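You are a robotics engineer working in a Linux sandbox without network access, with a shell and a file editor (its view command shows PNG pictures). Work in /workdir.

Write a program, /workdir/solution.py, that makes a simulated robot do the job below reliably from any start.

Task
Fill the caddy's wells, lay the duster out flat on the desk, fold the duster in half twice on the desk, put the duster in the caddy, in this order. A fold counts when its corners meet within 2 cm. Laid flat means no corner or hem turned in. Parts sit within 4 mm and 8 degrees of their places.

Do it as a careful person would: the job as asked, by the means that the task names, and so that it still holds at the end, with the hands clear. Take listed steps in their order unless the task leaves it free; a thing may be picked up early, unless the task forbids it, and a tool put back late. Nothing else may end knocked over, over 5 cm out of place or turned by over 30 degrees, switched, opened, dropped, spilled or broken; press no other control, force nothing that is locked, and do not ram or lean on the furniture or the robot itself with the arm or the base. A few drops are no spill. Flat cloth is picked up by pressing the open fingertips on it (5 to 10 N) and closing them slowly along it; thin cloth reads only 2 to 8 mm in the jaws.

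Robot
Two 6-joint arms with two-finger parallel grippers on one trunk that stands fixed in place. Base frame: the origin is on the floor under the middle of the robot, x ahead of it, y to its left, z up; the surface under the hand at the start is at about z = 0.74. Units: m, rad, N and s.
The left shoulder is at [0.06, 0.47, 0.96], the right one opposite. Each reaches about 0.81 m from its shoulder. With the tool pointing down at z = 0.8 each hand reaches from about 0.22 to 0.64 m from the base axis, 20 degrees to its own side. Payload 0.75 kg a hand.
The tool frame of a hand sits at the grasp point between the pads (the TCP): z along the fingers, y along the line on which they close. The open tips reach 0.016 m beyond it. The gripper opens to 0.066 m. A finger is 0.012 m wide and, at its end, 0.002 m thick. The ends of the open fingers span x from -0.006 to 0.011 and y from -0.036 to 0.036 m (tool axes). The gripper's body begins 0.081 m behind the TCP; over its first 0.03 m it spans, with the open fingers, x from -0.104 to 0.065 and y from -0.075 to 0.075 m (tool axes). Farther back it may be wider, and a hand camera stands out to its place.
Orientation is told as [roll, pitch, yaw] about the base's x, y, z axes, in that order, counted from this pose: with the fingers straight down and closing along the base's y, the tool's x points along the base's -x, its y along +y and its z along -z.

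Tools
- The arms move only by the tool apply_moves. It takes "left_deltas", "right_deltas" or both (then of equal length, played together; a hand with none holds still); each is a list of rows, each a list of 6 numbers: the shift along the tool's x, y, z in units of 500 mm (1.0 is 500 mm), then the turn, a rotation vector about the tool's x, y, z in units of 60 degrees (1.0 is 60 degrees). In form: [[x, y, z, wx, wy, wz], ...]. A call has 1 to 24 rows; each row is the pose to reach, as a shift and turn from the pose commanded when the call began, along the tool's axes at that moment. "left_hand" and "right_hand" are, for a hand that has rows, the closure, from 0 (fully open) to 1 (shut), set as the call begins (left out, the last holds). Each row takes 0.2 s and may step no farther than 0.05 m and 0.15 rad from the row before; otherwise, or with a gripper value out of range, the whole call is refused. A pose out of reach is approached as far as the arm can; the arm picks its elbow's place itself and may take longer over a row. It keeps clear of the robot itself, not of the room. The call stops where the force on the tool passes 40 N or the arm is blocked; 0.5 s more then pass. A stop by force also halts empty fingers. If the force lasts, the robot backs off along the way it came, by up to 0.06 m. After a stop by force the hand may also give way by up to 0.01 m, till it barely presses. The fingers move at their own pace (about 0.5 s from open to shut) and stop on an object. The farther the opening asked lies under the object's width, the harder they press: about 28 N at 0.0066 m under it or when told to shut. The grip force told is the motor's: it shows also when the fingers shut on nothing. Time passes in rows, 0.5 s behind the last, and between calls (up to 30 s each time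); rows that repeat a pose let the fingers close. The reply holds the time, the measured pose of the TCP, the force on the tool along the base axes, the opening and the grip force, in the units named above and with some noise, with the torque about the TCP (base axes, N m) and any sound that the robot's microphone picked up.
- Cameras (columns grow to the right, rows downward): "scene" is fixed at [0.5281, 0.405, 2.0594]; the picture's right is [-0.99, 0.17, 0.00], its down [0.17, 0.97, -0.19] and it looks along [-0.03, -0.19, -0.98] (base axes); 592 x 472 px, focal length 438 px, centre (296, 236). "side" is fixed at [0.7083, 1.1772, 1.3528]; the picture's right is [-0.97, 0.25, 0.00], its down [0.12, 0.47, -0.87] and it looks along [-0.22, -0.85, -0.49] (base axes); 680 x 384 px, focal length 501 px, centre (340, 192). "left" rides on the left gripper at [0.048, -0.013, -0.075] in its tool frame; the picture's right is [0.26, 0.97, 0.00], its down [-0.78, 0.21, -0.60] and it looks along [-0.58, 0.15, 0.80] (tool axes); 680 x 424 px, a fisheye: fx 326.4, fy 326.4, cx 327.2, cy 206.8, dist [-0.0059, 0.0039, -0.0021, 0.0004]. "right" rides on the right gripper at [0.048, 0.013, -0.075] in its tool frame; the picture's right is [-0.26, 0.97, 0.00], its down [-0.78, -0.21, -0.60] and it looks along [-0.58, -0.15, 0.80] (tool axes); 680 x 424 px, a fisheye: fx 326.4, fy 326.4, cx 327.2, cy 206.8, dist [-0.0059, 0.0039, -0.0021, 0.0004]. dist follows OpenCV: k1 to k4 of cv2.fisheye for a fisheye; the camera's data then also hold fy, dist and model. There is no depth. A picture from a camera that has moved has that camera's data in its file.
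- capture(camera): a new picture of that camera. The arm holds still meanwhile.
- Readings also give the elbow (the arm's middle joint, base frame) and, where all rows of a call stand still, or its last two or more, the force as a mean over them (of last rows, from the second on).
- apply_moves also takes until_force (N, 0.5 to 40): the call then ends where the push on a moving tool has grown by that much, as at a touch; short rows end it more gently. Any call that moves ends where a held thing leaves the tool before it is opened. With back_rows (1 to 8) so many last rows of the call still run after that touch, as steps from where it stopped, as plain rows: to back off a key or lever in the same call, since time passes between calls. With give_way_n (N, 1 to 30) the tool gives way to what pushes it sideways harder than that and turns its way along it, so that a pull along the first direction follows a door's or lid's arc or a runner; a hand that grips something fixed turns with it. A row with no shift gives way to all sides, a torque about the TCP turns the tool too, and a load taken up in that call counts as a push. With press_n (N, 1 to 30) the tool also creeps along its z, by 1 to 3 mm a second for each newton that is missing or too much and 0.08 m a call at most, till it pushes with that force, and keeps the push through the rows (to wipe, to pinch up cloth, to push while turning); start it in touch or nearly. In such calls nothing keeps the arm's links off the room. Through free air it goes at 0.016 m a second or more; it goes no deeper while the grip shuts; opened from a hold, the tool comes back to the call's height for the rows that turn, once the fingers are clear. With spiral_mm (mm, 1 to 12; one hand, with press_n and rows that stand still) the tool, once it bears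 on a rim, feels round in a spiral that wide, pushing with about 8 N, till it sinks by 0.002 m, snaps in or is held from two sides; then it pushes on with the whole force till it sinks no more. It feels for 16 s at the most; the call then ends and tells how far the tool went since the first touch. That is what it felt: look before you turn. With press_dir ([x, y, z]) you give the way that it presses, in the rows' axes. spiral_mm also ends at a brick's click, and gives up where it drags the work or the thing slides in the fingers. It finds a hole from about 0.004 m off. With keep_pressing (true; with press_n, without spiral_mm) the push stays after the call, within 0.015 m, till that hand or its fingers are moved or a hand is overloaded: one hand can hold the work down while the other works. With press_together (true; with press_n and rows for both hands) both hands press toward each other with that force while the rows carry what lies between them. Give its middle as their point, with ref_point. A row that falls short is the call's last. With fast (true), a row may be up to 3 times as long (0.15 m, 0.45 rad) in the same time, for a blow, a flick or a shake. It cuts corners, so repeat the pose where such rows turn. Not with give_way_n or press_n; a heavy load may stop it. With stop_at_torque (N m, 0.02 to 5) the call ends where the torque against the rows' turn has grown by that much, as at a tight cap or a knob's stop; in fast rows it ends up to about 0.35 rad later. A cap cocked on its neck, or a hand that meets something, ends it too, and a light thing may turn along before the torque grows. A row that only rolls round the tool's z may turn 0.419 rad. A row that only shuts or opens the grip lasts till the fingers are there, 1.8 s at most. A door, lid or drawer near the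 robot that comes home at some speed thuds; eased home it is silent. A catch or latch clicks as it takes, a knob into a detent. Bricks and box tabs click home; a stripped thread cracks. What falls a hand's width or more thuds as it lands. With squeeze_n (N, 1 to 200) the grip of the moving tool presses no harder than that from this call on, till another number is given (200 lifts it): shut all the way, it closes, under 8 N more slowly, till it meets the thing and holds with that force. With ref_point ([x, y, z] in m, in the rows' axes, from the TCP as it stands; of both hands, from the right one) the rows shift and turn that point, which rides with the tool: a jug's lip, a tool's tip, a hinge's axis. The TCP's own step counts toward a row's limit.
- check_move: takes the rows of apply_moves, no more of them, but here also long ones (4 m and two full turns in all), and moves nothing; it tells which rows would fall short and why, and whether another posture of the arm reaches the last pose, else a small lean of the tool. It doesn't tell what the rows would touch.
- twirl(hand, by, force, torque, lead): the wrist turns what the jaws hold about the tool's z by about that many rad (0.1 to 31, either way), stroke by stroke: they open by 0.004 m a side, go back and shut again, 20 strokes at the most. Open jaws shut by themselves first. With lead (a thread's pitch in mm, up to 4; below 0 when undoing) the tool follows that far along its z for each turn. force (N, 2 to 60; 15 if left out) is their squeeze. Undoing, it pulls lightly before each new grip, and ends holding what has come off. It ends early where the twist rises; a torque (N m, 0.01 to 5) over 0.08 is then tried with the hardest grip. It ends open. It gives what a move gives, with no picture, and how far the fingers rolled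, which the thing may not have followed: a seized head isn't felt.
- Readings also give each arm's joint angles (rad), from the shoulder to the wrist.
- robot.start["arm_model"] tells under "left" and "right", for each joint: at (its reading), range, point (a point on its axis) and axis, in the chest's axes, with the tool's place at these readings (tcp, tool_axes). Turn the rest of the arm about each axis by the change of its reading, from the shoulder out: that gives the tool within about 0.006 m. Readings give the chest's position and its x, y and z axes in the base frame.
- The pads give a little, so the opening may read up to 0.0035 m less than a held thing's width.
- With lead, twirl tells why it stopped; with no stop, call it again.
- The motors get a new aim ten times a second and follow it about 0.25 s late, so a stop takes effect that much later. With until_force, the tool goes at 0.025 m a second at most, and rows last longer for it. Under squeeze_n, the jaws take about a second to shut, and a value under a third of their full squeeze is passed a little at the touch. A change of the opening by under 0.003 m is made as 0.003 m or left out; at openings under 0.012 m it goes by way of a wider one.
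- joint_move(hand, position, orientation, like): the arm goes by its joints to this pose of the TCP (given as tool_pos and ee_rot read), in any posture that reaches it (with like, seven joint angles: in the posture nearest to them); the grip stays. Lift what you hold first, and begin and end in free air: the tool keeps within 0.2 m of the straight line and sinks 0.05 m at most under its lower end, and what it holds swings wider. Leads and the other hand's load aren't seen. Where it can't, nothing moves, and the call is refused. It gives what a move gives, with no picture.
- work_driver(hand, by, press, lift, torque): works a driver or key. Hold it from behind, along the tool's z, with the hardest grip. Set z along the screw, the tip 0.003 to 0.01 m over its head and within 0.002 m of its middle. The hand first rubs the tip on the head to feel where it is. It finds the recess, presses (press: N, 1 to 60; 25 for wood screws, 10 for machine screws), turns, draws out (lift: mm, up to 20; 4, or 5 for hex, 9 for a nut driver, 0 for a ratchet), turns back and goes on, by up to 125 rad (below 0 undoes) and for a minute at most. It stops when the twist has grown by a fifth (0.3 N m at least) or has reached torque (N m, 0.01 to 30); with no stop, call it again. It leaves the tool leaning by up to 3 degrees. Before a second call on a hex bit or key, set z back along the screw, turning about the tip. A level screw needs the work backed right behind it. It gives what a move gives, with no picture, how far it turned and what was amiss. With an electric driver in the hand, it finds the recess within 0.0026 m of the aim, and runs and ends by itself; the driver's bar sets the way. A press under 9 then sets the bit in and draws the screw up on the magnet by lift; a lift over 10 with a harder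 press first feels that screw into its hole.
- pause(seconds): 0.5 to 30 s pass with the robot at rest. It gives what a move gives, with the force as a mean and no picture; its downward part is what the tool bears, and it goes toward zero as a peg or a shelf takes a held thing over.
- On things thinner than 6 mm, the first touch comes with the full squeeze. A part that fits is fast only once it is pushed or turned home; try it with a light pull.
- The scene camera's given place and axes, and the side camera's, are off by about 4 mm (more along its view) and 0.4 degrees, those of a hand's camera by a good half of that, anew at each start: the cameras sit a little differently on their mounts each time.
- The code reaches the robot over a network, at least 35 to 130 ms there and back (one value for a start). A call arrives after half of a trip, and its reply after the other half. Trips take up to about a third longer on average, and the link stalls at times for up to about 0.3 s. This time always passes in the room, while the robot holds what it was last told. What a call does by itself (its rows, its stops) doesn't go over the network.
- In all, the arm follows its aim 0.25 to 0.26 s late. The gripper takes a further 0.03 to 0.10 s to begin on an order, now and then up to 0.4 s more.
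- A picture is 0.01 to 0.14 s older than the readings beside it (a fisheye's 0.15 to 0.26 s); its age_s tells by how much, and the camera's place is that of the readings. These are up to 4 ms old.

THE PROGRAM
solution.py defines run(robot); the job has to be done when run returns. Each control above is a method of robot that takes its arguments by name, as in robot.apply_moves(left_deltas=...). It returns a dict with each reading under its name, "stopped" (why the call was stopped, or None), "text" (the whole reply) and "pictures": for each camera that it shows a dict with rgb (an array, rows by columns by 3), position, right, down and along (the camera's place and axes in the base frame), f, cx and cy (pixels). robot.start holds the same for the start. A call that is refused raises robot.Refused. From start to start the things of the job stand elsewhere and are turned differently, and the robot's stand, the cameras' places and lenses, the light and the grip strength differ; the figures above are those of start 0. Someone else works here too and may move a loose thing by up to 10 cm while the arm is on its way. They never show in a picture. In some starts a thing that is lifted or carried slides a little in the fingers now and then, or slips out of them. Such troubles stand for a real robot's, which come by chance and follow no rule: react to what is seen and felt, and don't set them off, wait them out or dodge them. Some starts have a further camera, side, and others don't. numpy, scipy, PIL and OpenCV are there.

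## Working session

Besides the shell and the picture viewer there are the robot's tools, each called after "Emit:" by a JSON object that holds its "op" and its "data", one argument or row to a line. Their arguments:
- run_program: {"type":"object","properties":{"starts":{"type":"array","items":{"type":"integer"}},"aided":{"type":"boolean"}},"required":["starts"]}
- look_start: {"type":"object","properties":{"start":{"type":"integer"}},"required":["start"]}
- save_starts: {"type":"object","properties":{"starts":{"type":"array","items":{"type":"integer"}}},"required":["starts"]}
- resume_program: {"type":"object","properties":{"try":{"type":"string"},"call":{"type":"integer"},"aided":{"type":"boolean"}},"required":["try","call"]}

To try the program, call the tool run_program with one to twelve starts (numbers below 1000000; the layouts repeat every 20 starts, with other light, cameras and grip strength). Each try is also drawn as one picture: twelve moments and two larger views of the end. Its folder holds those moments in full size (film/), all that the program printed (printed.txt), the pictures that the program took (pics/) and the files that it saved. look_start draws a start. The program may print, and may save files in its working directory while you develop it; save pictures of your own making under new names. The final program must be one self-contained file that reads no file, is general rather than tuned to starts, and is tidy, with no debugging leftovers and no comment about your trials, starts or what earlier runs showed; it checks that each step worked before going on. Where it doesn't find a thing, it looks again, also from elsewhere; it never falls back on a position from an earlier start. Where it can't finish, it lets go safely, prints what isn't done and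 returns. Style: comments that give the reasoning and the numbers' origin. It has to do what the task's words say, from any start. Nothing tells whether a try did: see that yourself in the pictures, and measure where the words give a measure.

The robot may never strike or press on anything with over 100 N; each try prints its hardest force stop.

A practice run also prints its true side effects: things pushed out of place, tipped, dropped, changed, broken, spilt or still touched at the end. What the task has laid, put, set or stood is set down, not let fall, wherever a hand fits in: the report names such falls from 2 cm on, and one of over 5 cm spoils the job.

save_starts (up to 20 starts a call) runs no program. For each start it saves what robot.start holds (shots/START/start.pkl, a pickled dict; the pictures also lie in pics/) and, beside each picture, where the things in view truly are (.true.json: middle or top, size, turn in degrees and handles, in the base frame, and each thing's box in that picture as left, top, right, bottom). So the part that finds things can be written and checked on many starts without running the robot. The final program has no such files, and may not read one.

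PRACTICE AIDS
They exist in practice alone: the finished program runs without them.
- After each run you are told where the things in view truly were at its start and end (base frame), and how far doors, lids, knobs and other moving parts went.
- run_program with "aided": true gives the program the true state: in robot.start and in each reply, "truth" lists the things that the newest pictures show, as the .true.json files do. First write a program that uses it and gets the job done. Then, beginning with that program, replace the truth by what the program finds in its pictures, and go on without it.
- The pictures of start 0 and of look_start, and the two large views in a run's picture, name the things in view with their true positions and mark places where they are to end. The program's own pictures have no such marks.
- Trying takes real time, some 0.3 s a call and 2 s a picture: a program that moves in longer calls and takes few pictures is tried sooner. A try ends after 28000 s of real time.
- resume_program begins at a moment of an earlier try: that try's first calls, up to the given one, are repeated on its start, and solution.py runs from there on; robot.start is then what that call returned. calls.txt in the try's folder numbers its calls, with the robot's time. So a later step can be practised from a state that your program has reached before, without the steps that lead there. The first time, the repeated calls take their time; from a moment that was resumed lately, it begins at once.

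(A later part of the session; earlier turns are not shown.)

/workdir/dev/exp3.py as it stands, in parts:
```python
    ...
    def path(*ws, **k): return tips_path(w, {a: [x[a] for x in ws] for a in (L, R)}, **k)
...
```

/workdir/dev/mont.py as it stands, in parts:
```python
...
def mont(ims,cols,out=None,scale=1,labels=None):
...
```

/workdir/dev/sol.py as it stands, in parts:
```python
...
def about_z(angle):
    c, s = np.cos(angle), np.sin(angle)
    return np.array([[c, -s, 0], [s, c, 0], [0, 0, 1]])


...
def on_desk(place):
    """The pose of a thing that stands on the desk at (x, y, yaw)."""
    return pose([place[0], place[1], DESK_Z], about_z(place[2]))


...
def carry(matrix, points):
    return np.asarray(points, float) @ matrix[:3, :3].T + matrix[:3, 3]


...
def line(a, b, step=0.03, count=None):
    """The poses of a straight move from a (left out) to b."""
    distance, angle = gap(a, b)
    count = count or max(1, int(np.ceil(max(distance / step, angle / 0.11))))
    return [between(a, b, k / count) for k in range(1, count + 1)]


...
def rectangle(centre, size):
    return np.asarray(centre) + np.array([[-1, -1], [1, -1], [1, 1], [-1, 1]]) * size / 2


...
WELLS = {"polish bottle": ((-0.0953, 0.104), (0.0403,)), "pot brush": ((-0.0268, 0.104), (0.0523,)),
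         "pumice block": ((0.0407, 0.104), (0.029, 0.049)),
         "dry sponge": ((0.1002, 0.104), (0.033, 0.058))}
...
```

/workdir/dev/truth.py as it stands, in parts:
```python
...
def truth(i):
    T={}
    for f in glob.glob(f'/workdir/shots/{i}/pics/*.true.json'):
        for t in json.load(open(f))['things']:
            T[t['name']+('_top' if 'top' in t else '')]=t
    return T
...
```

```bash
cd /workdir; cat src/50_worker.py dev/build.py dev/logger.py dev/cloth_lib.py dev/exp3.py dev/truth.py dev/mont.py
```

```text
# ---------------------------------------------------------------------------------------------
# Getting about and looking
# ---------------------------------------------------------------------------------------------
CLEAR_Z = 0.93                              # empty fingers pass over the tallest thing (0.86) here


class Worker:
    def __init__(self, robot):
        self.body = Body(robot)
        self.survey = Survey(self.body)
        self.left, self.right = self.body.arms

    def rise(self, arm, z=CLEAR_Z):
        """Straight up, drawing the hand in where the arm is too short for that."""
        now = arm.pose
        if now[2, 3] < z - 0.015:
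            inward = np.r_[unit((arm.shoulder - now[:3, 3])[:2]), 0]
            for draw in np.arange(0, 0.15, 0.01):
                target = shifted(now, UP * (z - now[2, 3]) + inward * draw)
                if arm.reaches(target):
                    break
            self.body.go({arm: target}, step=0.04)

    def travel(self, arm, target):
        """Take an empty hand to a pose, over everything on the desk."""
        self.rise(arm)
        over = shifted(target, UP * max(CLEAR_Z - target[2, 3], 0))
        inward = np.r_[unit((arm.shoulder - target[:3, 3])[:2]), 0]
        for draw in np.arange(0, 0.15, 0.01):
            if arm.reaches(shifted(over, inward * draw)):
                break
        self.body.swing(arm, shifted(over, inward * draw))
        self.body.go({arm: target}, rest=1)

    def park(self, *arms):
        """Fold the arms over the stand, where they hide nothing from the scene camera."""
        for arm in arms:
            home = pose([0.13, 0.23 * arm.side, 1.08], tool_axes(-2.2 * arm.side))
            if gap(arm.pose, home)[0] > 0.05:
                self.rise(arm, 1.0)
                self.body.swing(arm, home)

    def gaze(self, arm, eye, target, yaw):
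        """The tool pose that has its camera at eye and shows target just above the fingers."""
        axes = tool_axes(yaw)
        free_view = axes @ unit(np.array([-0.3, 0.08 * arm.side, 0.95]))
        sight = unit(np.asarray(target) - eye)
        axes = turn(unit(np.cross(free_view, sight)) * np.arccos(free_view @ sight)) @ axes
        return pose(eye - axes @ self.survey.mounts[arm][:3, 3], axes)

    def look(self, arm, target, back, height, yaw, reach=12, with_caddy=False):
        """Take a picture of a point with a hand's camera, from so far back toward the shoulder
        (more, if the arm needs it) and so high over it. Yaw counts from the arm's own heading."""
        out = heading(np.asarray(target) - arm.shoulder)
        for more in np.arange(0, 0.7, 0.02):
            eye = target + np.r_[-(back + more) * toward(out), height]
            view = self.gaze(arm, eye, target, out + yaw)
            if arm.reaches(view):
                break
        self.travel(arm, view)
        shot = self.survey.shoot(arm)
        shot.fitted = self.survey.fit(shot, reach, with_caddy)
        return shot

    def find_caddy(self):
        """Find the caddy anew, with nothing taken for granted about its place."""
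        self.park(self.left, self.right)
        for _ in range(3):
            if self.survey.find_caddy(self.survey.shoot()):
                return
        raise Trouble("the caddy isn't to be seen")

    def calibrate(self):
        """Show the caddy and the desk's edges to each hand from postures that differ in all joints."""
        self.park(self.left, self.right)
        self.survey.find_desk(self.survey.shoot())
        self.find_caddy()
        views = {self.right: ((0.12, 0.36, 0.0), (0.05, 0.3, 1.0), (0.28, 0.27, -0.2), (0.05, 0.3, -1.0)),
                 self.left: ((0.25, 0.38, 0.0), (0.3, 0.27, -0.5), (0.2, 0.3, 0.7))}
        for arm, looks in views.items():
            fitted = 0
            for back, height, yaw in looks:
                middle = np.r_[self.survey.caddy[:2], DESK_Z + CADDY_SIZE[2]]
                fitted += self.look(arm, middle, back, height, yaw, 20 if fitted else 45, True).fitted
            if fitted < 2:
                raise Trouble(f"the {arm.name} hand's camera doesn't make out the caddy")
            if arm is self.left:            # its own part of the desk, too
                corner = carry(on_desk(self.survey.desk), DESK_CORNERS[3] + [0.15, -0.15, 0])
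                self.look(arm, np.maximum(corner, [0.4, 0.45, 0]), 0.0, 0.36, 1.4, 20)
            self.park(arm)


import sys,glob
src=''.join(open(f).read() for f in sorted(glob.glob('/workdir/src/*.py')))
open('/workdir/dev/sol.py','w').write(src.rstrip()+'\n')
if len(sys.argv)>1:
    src+='\n'+open('/workdir/dev/logger.py').read()+''.join('\n'+open(f).read() for f in sys.argv[1:])+'\nrun=logged(run)\n'
open('/workdir/solution.py','w').write(src.rstrip()+'\n')
compile(src,'solution.py','exec')
import pickle, time, traceback
np.set_printoptions(precision=3, suppress=True, linewidth=200)
class Logged:
    def __init__(s, r):
        s.r = r; s.start = r.start; s.Refused = r.Refused; s.log = [('start', None, r.start)]; s.T = {}; s.t = 0
        s.see(r.start)
    def see(s, o):
        s.t = o.get('t', s.t)
        for t in o.get('truth', []): s.T[t['name'] + ('_top' if 'top' in t else '')] = t
    def __getattr__(s, n):
        def f(**k):
            try: o = getattr(s.r, n)(**k)
            except s.r.Refused as e:
                s.log.append((n, k, {'refused': str(e)})); print('  [call %d refused: %s]' % (len(s.log) - 1, e)); raise
            s.log.append((n, k, o)); s.see(o)
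            if o.get('stopped'): print('  [call %d stopped: %s]' % (len(s.log) - 1, o['stopped']))
            return o
        return f
def logged(fn):
    def run(robot):
        global LOG
        LOG = Logged(robot); t0 = time.time()
        try: fn(LOG)
        except Exception: print(traceback.format_exc())
        finally:
            pickle.dump(LOG.log, open('log.pkl', 'wb')); print('real %.0f s, cpu %.0f s' % (time.time() - t0, time.process_time()))
    return run
def say(*a): print('%3d %5.0fs' % (len(LOG.log) - 1, LOG.t), *a)
def tip_pose(tip, yaw, lean=0.0):
    axes = tool_axes(yaw, lean)
    low = np.array([0.011 if lean > 0 else -0.006, 0, TIP_LENGTH]); mid = np.array([0.0025, 0, TIP_LENGTH])
    p = np.asarray(tip, float) - axes @ mid
    p[2] = tip[2] - (axes @ low)[2]
    return pose(p, axes)
def least_lean(arm, tip, yaw, start=0.0):
    for lean in np.arange(start, 1.2, 0.04):
        if arm.reaches(tip_pose(tip, yaw, lean), tip_pose(np.add(tip,[0,0,0.04]), yaw, lean)): return lean
    return None
def snap(w, *cams):
    for c in cams: w.body.robot.capture(camera=c)
def corners(w):
    snap(w, 'scene'); return np.array(LOG.T['duster']['own_corners'])
def report(w, tag):
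    k = corners(w); d = LOG.T['duster']
    say(tag, 'open', d['lies_open'], 'top', d['top_z'], 'z', ((k[:, 2] - .74) * 1000).round(), 'd01,12,23,30,02,13', np.array([norm(k[a] - k[b]) for a, b in ((0,1),(1,2),(2,3),(3,0),(0,2),(1,3))]) * 1000 // 1)
    return k
def pinch(w, spots, opening=0.066, push=0.005):
    """spots: {arm: (xy, yaw, lean)}"""
    b = w.body
    for arm, (xy, yaw, lean) in spots.items():
        w.travel(arm, tip_pose([*xy, DESK_Z + 0.06], yaw, lean))
    b.settle({arm: tip_pose([*xy, DESK_Z + 0.015], yaw, lean) for arm, (xy, yaw, lean) in spots.items()}, 0.002, 2, openings={a: opening for a in spots})
    f0 = {a: a.force for a in spots}
    b.go({arm: tip_pose([*xy, DESK_Z - push], yaw, lean) for arm, (xy, yaw, lean) in spots.items()}, step=0.007)
    for arm, (xy, yaw, lean) in spots.items():
        say(' touch', arm.name, (arm.pose[:3, 3] - tip_pose([*xy, DESK_Z], yaw, lean)[:3, 3]) * 1000, 'df', arm.force - f0[arm], 'yaw %.0f lean %.0f' % (np.degrees(yaw), np.degrees(lean)))
    for o in (0.6, 0.3, 0): b.grip({a: opening * o for a in spots})
    say(' widths', [a.width for a in spots], [a.force - f0[a] for a in spots])
def tipof(arm): return carry(arm.pose, [0.0025, 0, TIP_LENGTH])
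def tips_path(w, ways, step=0.025, **k):
    """ways: {arm: [(tip, yaw, lean), ...]} with equal counts; straight between them"""
    paths = {a: [] for a in ways}; at = {a: a.pose for a in ways}
    for i in range(len(next(iter(ways.values())))):
        goal = {a: tip_pose(*ways[a][i]) for a in ways}
        n = max(len(line(at[a], goal[a], step)) for a in ways)
        for a in ways: paths[a] += line(at[a], goal[a], count=n)
        at = goal
    return w.body.follow(paths, **k)
def run(robot):
    w = Worker(robot); L, R = w.left, w.right; b = w.body
    w.calibrate(); s = w.survey
    T = LOG.T
    say('calib', np.degrees(L.offsets), np.degrees(R.offsets), 'caddy err', (s.caddy[:2] - T['caddy']['centre'][:2]) * 1000)
    x0 = max(s.desk[0] - 0.35, 0.22); yc = 0.15
    k = report(w, 'heap'); c = np.array(T['duster']['centre'])
    # left drags corner 3 to the meeting place
    yaw = heading(c - k[3]); g = k[3, :2] + 0.02 * toward(yaw)
    yl = yaw if L.reaches(tip_pose([*g, .74], yaw)) and abs(wrap(yaw - heading(g - L.shoulder[:2]))) < 1.6 else wrap(yaw + np.pi)
    pinch(w, {L: (g, yl, least_lean(L, [*g, .74], yl))})
    A = np.array([x0 + 0.12, yc - 0.13])
    tips_path(w, {L: [([*g, .77], yl, 0.1), ([*A, .76], -1.6, 0), ([*A, .745], -1.6, 0)]})
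    b.grip({L: 0.05}); w.park(L)
    k = report(w, 'dragged'); c = np.array(T['duster']['centre']); snap(w, 'side')
    yr = heading(c - k[3]); gr = k[3, :2] + 0.02 * toward(yr)
    yl = heading(c - k[0]); gl = k[0, :2] + 0.02 * toward(yl)
    if not L.reaches(tip_pose([*gl, .74], yl)): yl = wrap(yl + np.pi)
    lr, ll = least_lean(R, [*gr, .74], yr), least_lean(L, [*gl, .74], yl)
    pinch(w, {R: (gr, yr, lr), L: (gl, yl, ll)}); snap(w, 'left', 'right')
    h = 0.131
    def both(x, z, lean, yaw=0.75): return {R: ([x, yc - h, z], yaw, lean), L: ([x, yc + h, z], -yaw, lean)}
    def path(*ws, **k): return tips_path(w, {a: [x[a] for x in ws] for a in (L, R)}, **k)
    mid = (gr + gl) / 2
    path({R: ([*gr, .84], yr, lr), L: ([*gl, .84], yl, ll)}, both(0.42, 1.02, 0.3), both(0.45, 1.1, 0.5), step=0.03, rest=2)
    report(w, 'hang'); snap(w, 'side')
    xs = 0.62; xe = x0 + 0.045
    path(both(xs, 1.06, 1.0), step=0.025, rest=2)
    path(both(xs - 0.05, 1.015, 0.9), both(xs - 0.2, 0.86, 0.65), both(xe + 0.03, 0.77, 0.5), both(xe, 0.748, 0.45), step=0.025)
    snap(w, 'side')
    b.grip({L: 0.04, R: 0.04}); path(both(xe - 0.01, 0.82, 0.3)); w.park(L, R)
    report(w, 'laid'); snap(w, 'side')
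import json,glob,pickle,numpy as np
def truth(i):
    T={}
    for f in glob.glob(f'/workdir/shots/{i}/pics/*.true.json'):
        for t in json.load(open(f))['things']:
            T[t['name']+('_top' if 'top' in t else '')]=t
    return T
def start(i): return pickle.load(open(f'/workdir/shots/{i}/start.pkl','rb'))
import sys,cv2,numpy as np
def mont(ims,cols,out=None,scale=1,labels=None):
    h=max(i.shape[0] for i in ims); w=max(i.shape[1] for i in ims)
    rows=(len(ims)+cols-1)//cols
    M=np.zeros((rows*h,cols*w,3),np.uint8)
    for k,i in enumerate(ims):
        i=i.copy()
        if labels: cv2.putText(i,str(labels[k]),(5,20),0,0.6,(0,0,255),2)
        r,c=divmod(k,cols); M[r*h:r*h+i.shape[0],c*w:c*w+i.shape[1]]=i
    if scale!=1: M=cv2.resize(M,None,fx=scale,fy=scale,interpolation=cv2.INTER_AREA if scale<1 else cv2.INTER_CUBIC)
    if out: cv2.imwrite(out,M)
    return M
if __name__=='__main__':
    out=sys.argv[1]; cols=int(sys.argv[2]); sc=float(sys.argv[3]); fs=sys.argv[4:]
    mont([cv2.imread(f) for f in fs],cols,out,sc,labels=[f.split('/')[-1][:-4] for f in fs])
```

```bash
cd /workdir; ls runs/004_start0 runs/004_start0/pics runs/004_start0/film; cat runs/004_start0/printed.txt; cat runs/004_start0/calls.txt | tail -30; python3 -c "
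import sys; sys.path.insert(0,'dev')
from truth import *
import json
T=truth(0)
for k,v in T.items(): print(k, {a:b for a,b in v.items() if a!='box'})
"
```

```text
runs/004_start0:
calls.txt
film
film.png
log.pkl
pics
printed.txt
solution.py

runs/004_start0/film:
00_0s.png
01_4s.png
02_10s.png
03_15s.png
04_20s.png
05_32s.png
06_32s.png
07_43s.png
08_49s.png
09_54s.png
10_65s.png
11_68s.png

runs/004_start0/pics:
000_left.json
000_left.png
000_right.json
000_right.png
000_scene.json
000_scene.png
000_side.json
000_side.png
003_scene.json
003_scene.png
004_scene.json
004_scene.png
007_right.json
007_right.png
011_right.json
011_right.png
014_right.json
014_right.png
018_right.json
018_right.png
023_left.json
023_left.png
026_left.json
026_left.png
030_left.json
030_left.png
033_left.json
033_left.png
036_scene.json
036_scene.png
051_scene.json
051_scene.png
052_side.json
052_side.png
064_left.json
064_left.png
065_right.json
065_right.png
 30    32s calib [ 0.337 -0.465  0.234 -0.989 -0.879 -0.638] [ 0.452 -0.484  0.411 -1.772 -0.866  2.948] caddy err [ 4.707 -3.895]
 31    32s heap open 0.28 top 0.799 z [21.  3.  4.  3.] d01,12,23,30,02,13 [ 97. 177. 154. 152. 217. 191.]
 35    38s  touch left [ 2.69  -2.767  6.214] df [-18.6  15.5   8. ] yaw -58 lean 0
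 38    46s  widths [0.0034] [array([-0.3, -0.5,  6. ])]
 43    54s dragged open 0.39 top 0.794 z [ 3.  3.  4. 16.] d01,12,23,30,02,13 [113. 196. 124. 294. 232. 299.]
 50    64s  touch right [2.289 3.853 4.86 ] df [-4.4 -9.1  5.9] yaw 67 lean 0
 50    64s  touch left [ 3.59  -2.627  5.809] df [ 6.7 -5.2 11.7] yaw -166 lean 0
 53    68s  widths [0.0038, 0.0046] [array([-2.8, -6.9,  4.4]), array([0.3, 0.1, 9.5])]
Traceback (most recent call last):
  File "solution.py", line 794, in run
    try: fn(LOG)
         ~~^^^^^
  File "solution.py", line 866, in run
    path({R: ([*gr, .84], yr, lr), L: ([*gl, .84], yl, ll)}, both(0.42, 1.02, 0.3), both(0.45, 1.1, 0.5), step=0.03, rest=2)
    ~~~~^^^^^^^^^^^^^^^^^^^^^^^^^^^^^^^^^^^^^^^^^^^^^^^^^^^^^^^^^^^^^^^^^^^^^^^^^^^^^^^^^^^^^^^^^^^^^^^^^^^^^^^^^^^^^^^^^^^^
  File "solution.py", line 864, in path
    def path(*ws, **k): return tips_path(w, {a: [x[a] for x in ws] for a in (L, R)}, **k)
                               ~~~~~~~~~^^^^^^^^^^^^^^^^^^^^^^^^^^^^^^^^^^^^^^^^^^^^^^^^^
  File "solution.py", line 840, in tips_path
    return w.body.follow(paths, **k)
           ~~~~~~~~~~~~~^^^^^^^^^^^^
  File "solution.py", line 259, in follow
    joints = {arm: [arm.aim_joints] + arm.commands(path + [None] * (length - len(path)))
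                                      ~~~~~~~~~~~~^^^^^^^^^^^^^^^^^^^^^^^^^^^^^^^^^^^^^^
  File "solution.py", line 208, in commands
    raise Trouble(f"the {self.name} arm can't reach {target[:3, 3].round(2)}")
<run_path>.Trouble: the right arm can't reach [0.41 0.02 1.02]

real 117 s, cpu 1 s
26 25.6 s capture
27 27.8 s joint_move
28 28.8 s apply_moves
29 28.9 s capture
30 31.6 s joint_move
31 31.7 s capture
32 33.8 s joint_move
33 35.4 s apply_moves
34 36.5 s apply_moves
35 37.7 s apply_moves
36 43.3 s apply_moves
37 44.7 s apply_moves
38 45.8 s apply_moves
39 48.2 s apply_moves
40 49.2 s apply_moves
41 51.3 s apply_moves
42 53.6 s joint_move
43 53.6 s capture
44 53.7 s capture
45 55.9 s joint_move
46 57.5 s apply_moves
47 59.5 s joint_move
48 61.1 s apply_moves
49 62.2 s apply_moves
50 63.5 s apply_moves
51 65.2 s apply_moves
52 66.7 s apply_moves
53 67.8 s apply_moves
54 67.9 s capture
55 68.0 s capture
caddy {'name': 'caddy', 'centre': [0.658, -0.248, 0.76], 'size': [0.25, 0.276, 0.04], 'yaw': 158.0, 'tilt': 0, 'foot_top_z': [0.74, 0.78]}
polish bottle {'name': 'polish bottle', 'centre': [0.415, -0.307, 0.797], 'size': [0.038, 0.038, 0.114], 'yaw': 150.0, 'tilt': 0, 'foot_top_z': [0.74, 0.854]}
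pot brush {'name': 'pot brush', 'centre': [0.317, -0.331, 0.776], 'size': [0.05, 0.05, 0.073], 'yaw': -156.0, 'tilt': 0, 'foot_top_z': [0.74, 0.813]}
pumice block {'name': 'pumice block', 'centre': [0.409, -0.189, 0.775], 'size': [0.026, 0.046, 0.07], 'yaw': -67.0, 'tilt': 0, 'foot_top_z': [0.74, 0.81]}
dry sponge {'name': 'dry sponge', 'centre': [0.377, -0.412, 0.782], 'size': [0.03, 0.055, 0.085], 'yaw': -104.0, 'tilt': 0, 'foot_top_z': [0.74, 0.825]}
duster {'name': 'duster', 'centre': [0.425, 0.207, 0.762], 'corners': [[0.304, 0.208, 0.747], [0.496, 0.093, 0.743], [0.549, 0.235, 0.761], [0.342, 0.258, 0.768]], 'top_z': 0.799, 'own_corners': [[0.549, 0.235, 0.761], [0.466, 0.282, 0.743], [0.351, 0.147, 0.744], [0.496, 0.093, 0.743]], 'lies_open': 0.28}
desk_top {'name': 'desk', 'top': [0.599, 0.09, 0.74], 'size': [1.18, 0.68], 'yaw': 90.0}
caddy_top {'name': 'caddy', 'top': [0.671, -0.217, 0.745], 'size': [0.238, 0.196], 'yaw': 158.0}
```

View /workdir/start0/pics/000_scene.png

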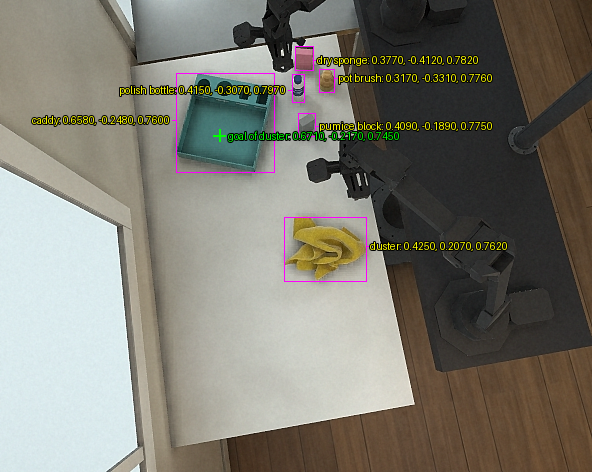

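View /workdir/start0/pics/000_side.png

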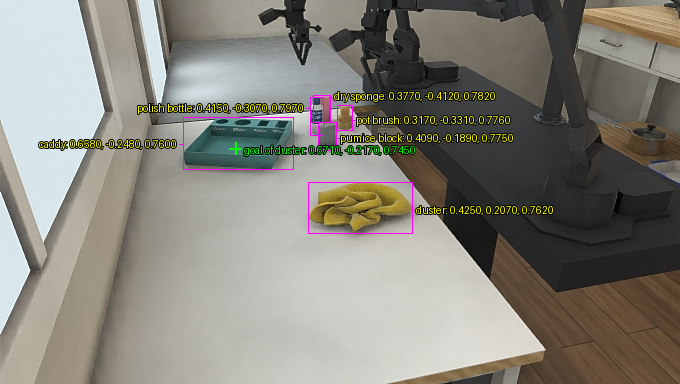

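```bash
cd /workdir; cat > dev/plot_lay.py <<'E'
import sys; sys.path.insert(0,'/workdir/dev')
from truth import *; from mont import mont; import cv2
import sol
S=260
def P(p): return (int((0.95-p[1])*S*0.95), int((1.02-p[0])*S*0.95))
def poly(im,c,sz,yaw,col,t=1):
    R=sol.about_z(yaw)[:2,:2]; pts=sol.rectangle((0,0),np.array(sz))@R.T+np.array(c[:2])
    cv2.polylines(im,[np.array([P(p) for p in pts])],True,col,t)
def draw(i,T=None):
    T=T or truth(i); im=np.full((250,400,3),255,np.uint8)
    poly(im,T['desk_top']['top'],(.7,1.2),0,(150,150,150))
    for s in (1,-1):
        for r,col in((.597,(0,180,0)),(.70,(180,220,180))): cv2.circle(im,P((.06,.47*s)),int(r*S*.95),col,1)
    c=T['caddy']; yaw=np.radians(c['yaw']); poly(im,c['centre'],(.25,.276),yaw,(160,130,0),2)
    for n,(m,sz) in sol.WELLS.items():
        p=sol.carry(sol.on_desk([*c['centre'][:2],yaw]),[*m,0]); cv2.circle(im,P(p),4,(0,0,0),-1)
    for n,col in (('polish bottle',(255,0,0)),('pot brush',(0,120,200)),('pumice block',(90,90,90)),('dry sponge',(180,100,255))):
        cv2.circle(im,P(T[n]['centre']),6,col,-1)
    cv2.fillPoly(im,[np.array([P(p) for p in T['duster']['corners']])],(0,210,230))
    cv2.line(im,P((.19,.7)),P((.19,-.7)),(0,0,0),1); cv2.line(im,P((.1,0)),P((.25,0)),(0,0,0),1)
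    return im
if __name__=='__main__':
    mont([draw(i) for i in range(20)],4,'/workdir/dev/a.png',1,labels=list(range(20)))
E
python3 dev/plot_lay.py
```

```text
(no output)
```

View /workdir/dev/a.png

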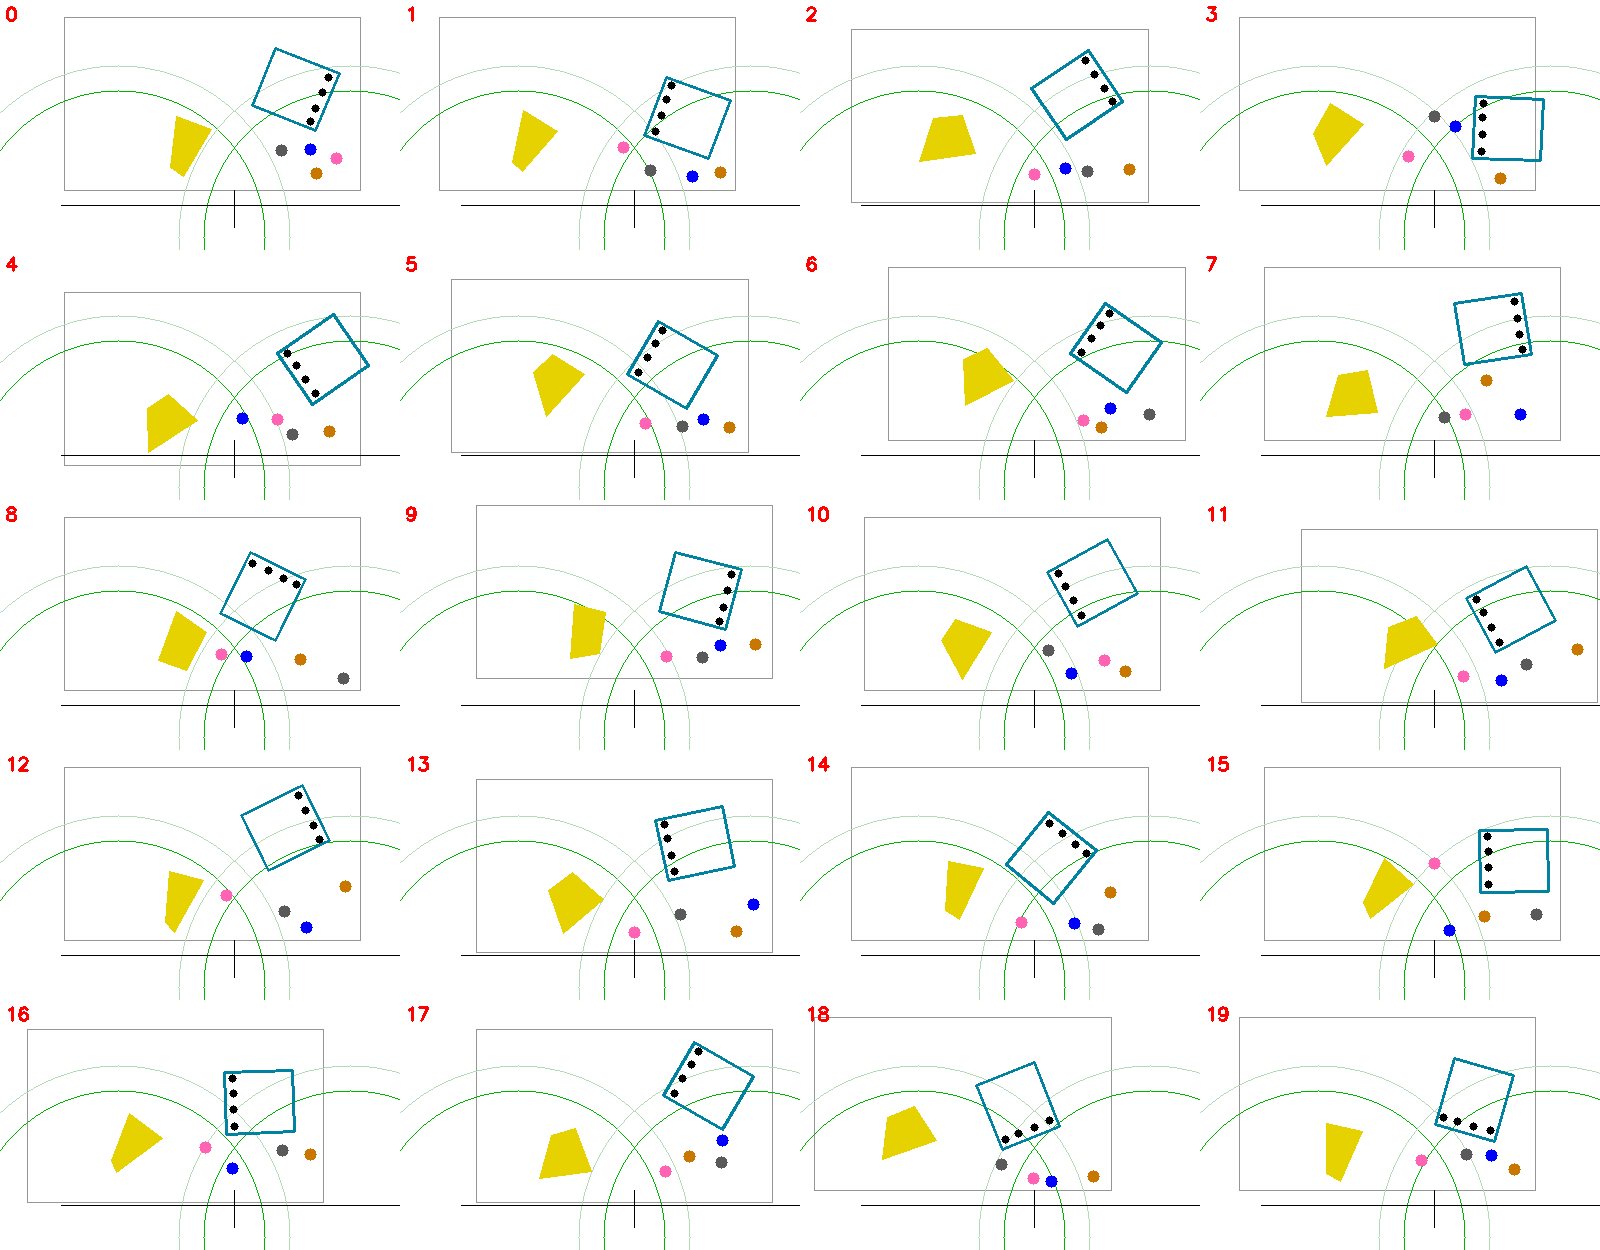

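```bash
cd /workdir; cat > dev/t_press.py <<'E'
import sys,pickle; sys.path.insert(0,'/workdir/dev')
import numpy as np
np.set_printoptions(precision=1,suppress=True,linewidth=200)
for st in (6,17,0):
    log=pickle.load(open(f'/workdir/runs/004_start{st}/log.pkl','rb'))
    print('start',st)
    for i,(n,k,o) in enumerate(log):
        if i>30 and n=='apply_moves':
            for a in ('left','right'):
                if a+'_deltas' in k and o[a+'_tool_pos'][2]<0.79:
                    print(i,a[0],'rows',len(k[a+'_deltas']),'hand',k.get(a+'_hand') and round(k.get(a+'_hand'),2),np.array(o[a+'_tool_pos'])*1000,np.array(o[a+'_force']),'w',o[a+'_width'],o['stopped'])
log=pickle.load(open(f'/workdir/runs/004_start6/log.pkl','rb'))
for i,(n,k,o) in enumerate(log):
    if o.get('stopped'): print(i,o['text'][:900]); break
E
python3 dev/t_press.py
```

```text
start 6
34 l rows 3 hand 0.0 [490.3 103.9 771.3] [ 2.3 -3.2  4.2] w 0.066 None
35 l rows 2 hand 0.0 [490.9 104.8 769.1] [-14.9  13.5   2. ] w 0.066 None
36 l rows 3 hand None [490.5 103.4 755.7] [ 6.9 -3.5 14.5] w 0.066 None
37 l rows 1 hand 0.4 [489.7 102.9 755.9] [-0.1 -1.8  1.3] w 0.0552 stopped in row 1 (left hand): the force on the tool passed its limit at 40 N (the readings are from after the stop); the commanded pose is now the measured one
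38 l rows 1 hand 0.7 [489.7 103.3 756. ] [-6.9  6.2  1.2] w 0.02 None
39 l rows 1 hand 1.0 [489.5 102.3 755.8] [ 9.2 -8.   0.3] w 0.0048 None
40 l rows 10 hand None [371.   15.7 771.2] [-1.7  2.9  2.5] w 0.0048 None
41 l rows 1 hand 0.24 [371.2  15.9 770.6] [-2.4  4.3  3.1] w 0.0497 None
50 l rows 3 hand 0.0 [604.3 151.8 773.3] [ 3.8 -2.5  3.3] w 0.0658 None
50 r rows 3 hand 0.0 [361.1  21.9 771.4] [1.1 2.6 3.8] w 0.066 None
51 l rows 2 hand 0.0 [603.2 152.2 769. ] [-19.4  12.1   3.3] w 0.0658 None
51 r rows 2 hand 0.0 [359.5  18.9 765.8] [12.2 19.8 -5.9] w 0.066 None
52 l rows 3 hand None [603.3 151.9 758. ] [-22.3  13.6  13.3] w 0.066 None
52 r rows 3 hand None [362.8  23.1 757.8] [-6.6 -8.8  6.7] w 0.066 None
53 l rows 1 hand 0.4 [605.9 154.2 757.8] [-22.9  15.3  13.2] w 0.0384 None
53 r rows 1 hand 0.4 [363.8  23.6 757.6] [ -7.6 -10.9   6.1] w 0.0393 None
54 l rows 1 hand 0.7 [606.3 154.1 758.1] [-5.5  3.6  2.7] w 0.0179 stopped in row 1 (left hand): the held thing left the tool; the commanded pose is now the measured one
54 r rows 1 hand 0.7 [364.   24.4 757.5] [ 7.4 14.1  2.3] w 0.0196 stopped in row 1 (left hand): the held thing left the tool; the commanded pose is now the measured one
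55 l rows 1 hand 1.0 [606.4 153.7 758.2] [ 7.5 -4.6 -0.1] w 0.0035 None
55 r rows 1 hand 1.0 [363.8  24.9 757.7] [-2.2 -5.2  2.5] w 0.003 None
start 17
35 l rows 3 hand 0.0 [326.5 193.3 766.6] [ 2.6 -2.3  4.8] w 0.0659 None
36 l rows 2 hand 0.0 [327.6 192.5 766.8] [-6.3  8.   2.4] w 0.0659 None
37 l rows 3 hand None [328.8 190.5 755. ] [-10.4  12.1  22.8] w 0.0659 None
38 l rows 1 hand 0.4 [328.2 190.3 754.7] [-9.9 11.7 23.9] w 0.0421 None
39 l rows 1 hand 0.7 [329.5 189.  755.2] [ 5.3 -6.   0.8] w 0.0289 stopped in row 1 (left hand): the force on the tool passed its limit at 40 N (the readings are from after the stop); the commanded pose is now the measured one
40 l rows 1 hand 1.0 [328.9 189.5 755.1] [-0.2  1.1  0.2] w 0.0023 None
41 l rows 10 hand None [336.6  20.  762.1] [-4.5  7.6  3.3] w 0.0023 None
42 l rows 1 hand 0.24 [336.8  19.4 760.8] [-6.7 10.5  2.5] w 0.0499 None
51 l rows 3 hand 0.0 [481.9 235.2 768.1] [ 2.9 -1.8  4. ] w 0.0659 None
51 r rows 3 hand 0.0 [318.2  21.  774.5] [2.8 4.6 4.5] w 0.0659 None
52 l rows 2 hand 0.0 [481.8 232.4 766.3] [-11.6   6.8   2.9] w 0.0659 None
52 r rows 2 hand 0.0 [317.8  20.4 771.1] [-10.2 -18.4   1.3] w 0.0659 None
53 l rows 3 hand None [485.4 230.8 761.1] [ 0.9 -3.  20. ] w 0.0659 None
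53 r rows 3 hand None [319.2  22.7 756.3] [-10.4 -18.8   6.4] w 0.0659 None
54 l rows 1 hand 0.4 [486.6 233.8 760.9] [-10.9   6.6  20. ] w 0.0382 None
54 r rows 1 hand 0.4 [320.   23.5 756.5] [-2.7 -5.7  9.9] w 0.0398 None
55 l rows 1 hand 0.7 [487.2 234.9 760.6] [-7.8  5.3 19.4] w 0.0183 None
55 r rows 1 hand 0.7 [320.3  23.7 756.5] [-0.6 -1.9  8.9] w 0.0183 None
56 l rows 1 hand 1.0 [487.6 234.1 760.4] [-6.5  5.3 18.4] w 0.0055 None
56 r rows 1 hand 1.0 [320.3  24.2 756.4] [-0.8 -2.4  8.9] w 0.0031 None
start 0
34 l rows 3 hand 0.0 [483.8 110.3 768.5] [ 5.2 -4.1  3.7] w 0.0661 None
35 l rows 3 hand None [486.8 107.2 758.8] [-13.4  11.4  11.7] w 0.0657 None
36 l rows 1 hand 0.4 [490.4 107.6 758.7] [ 1.8  0.3 11.9] w 0.0399 None
37 l rows 1 hand 0.7 [490.5 107.4 758.9] [-1.5  2.9 10.5] w 0.0209 None
38 l rows 1 hand 1.0 [490.9 107.6 758.7] [ 4.9 -4.6  9.7] w 0.0034 None
39 l rows 9 hand None [368.4  20.4 760.2] [-1.7  2.6  4.2] w 0.0034 None
40 l rows 1 hand 0.24 [366.2  21.  757.5] [-0.4  0.6  7.8] w 0.0494 None
49 l rows 3 hand 0.0 [528.  206.1 768.2] [-0.8  0.8  3.9] w 0.0661 None
49 r rows 3 hand 0.0 [342.3  30.5 768.7] [-2.3 -3.7  4.2] w 0.0661 None
50 l rows 3 hand None [532.8 204.6 758.5] [ 5.9 -4.4 15.6] w 0.0661 None
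50 r rows 3 hand None [345.5  35.  758.1] [ -6.7 -12.8  10.1] w 0.0657 None
51 l rows 1 hand 0.4 [534.6 207.3 758.1] [ 4.3 -2.7 14.6] w 0.038 None
51 r rows 1 hand 0.4 [348.1  35.2 758. ] [ 2.8  4.8 10.7] w 0.0399 None
52 l rows 1 hand 0.7 [534.8 208.4 758.2] [ 2.3  0.1 13.4] w 0.019 None
52 r rows 1 hand 0.7 [348.5  35.1 758. ] [-3.8 -7.5  8.3] w 0.0201 None
53 l rows 1 hand 1.0 [535.1 208.3 758.2] [-0.5  0.9 13.4] w 0.0046 None
53 r rows 1 hand 1.0 [348.8  35.  758.1] [ -5.1 -10.6   8.6] w 0.0038 None
37 t: 40.0
left_tool_pos: [0.4897, 0.1029, 0.7559]
left_ee_rot: [0.014, 0.01, -1.602]
left_force: [-0.1, -1.8, 1.3]
left_mean force: [3.68, -2.87, 14.02]
left_ft_torque: [-0.12, -0.17, -0.02]
left_width: 0.0552
left_grip_force: 0.1
left_joint angles: [0.714, 1.014, 0.0, 0.941, -0.019, 1.182, -0.883]
left_elbow: [0.2758, 0.2829, 1.0681]
right_tool_pos: [0.131, -0.2315, 1.0807]
right_ee_rot: [-0.002, 0.019, 2.178]
right_force: [-0.8, -1.3, -0.8]
right_mean force: [1.05, 4.58, 1.1]
right_ft_torque: [0.15, -0.12, 0.02]
right_width: 0.066
right_grip_force: 0.1
right_joint angles: [1.293, -0.354, 0.0, 1.864, -0.016, 1.644, -0.887]
right_elbow: [0.047, -0.5171, 1.262]
left joints allow a turn about the tool's z of: [2.094, -3.84]
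chest position: [-0.0001, -0.0, 0.9601]
chest axes: [[1.0, 0.0, 0.0001], [0.0, 1.0, 0.0], [-0.0001, 0.0, 1.0]]
stops so far: 1, the hardest at 40 N
stopped in row 1 (left
```

```bash
cd /workdir; python3 dev/mont.py dev/a.png 3 0.8 runs/004_start0/pics/064_left.png runs/004_start0/pics/065_right.png runs/004_start0/pics/052_side.png runs/004_start17/pics/*_side.png
```

```text
(no output)
```

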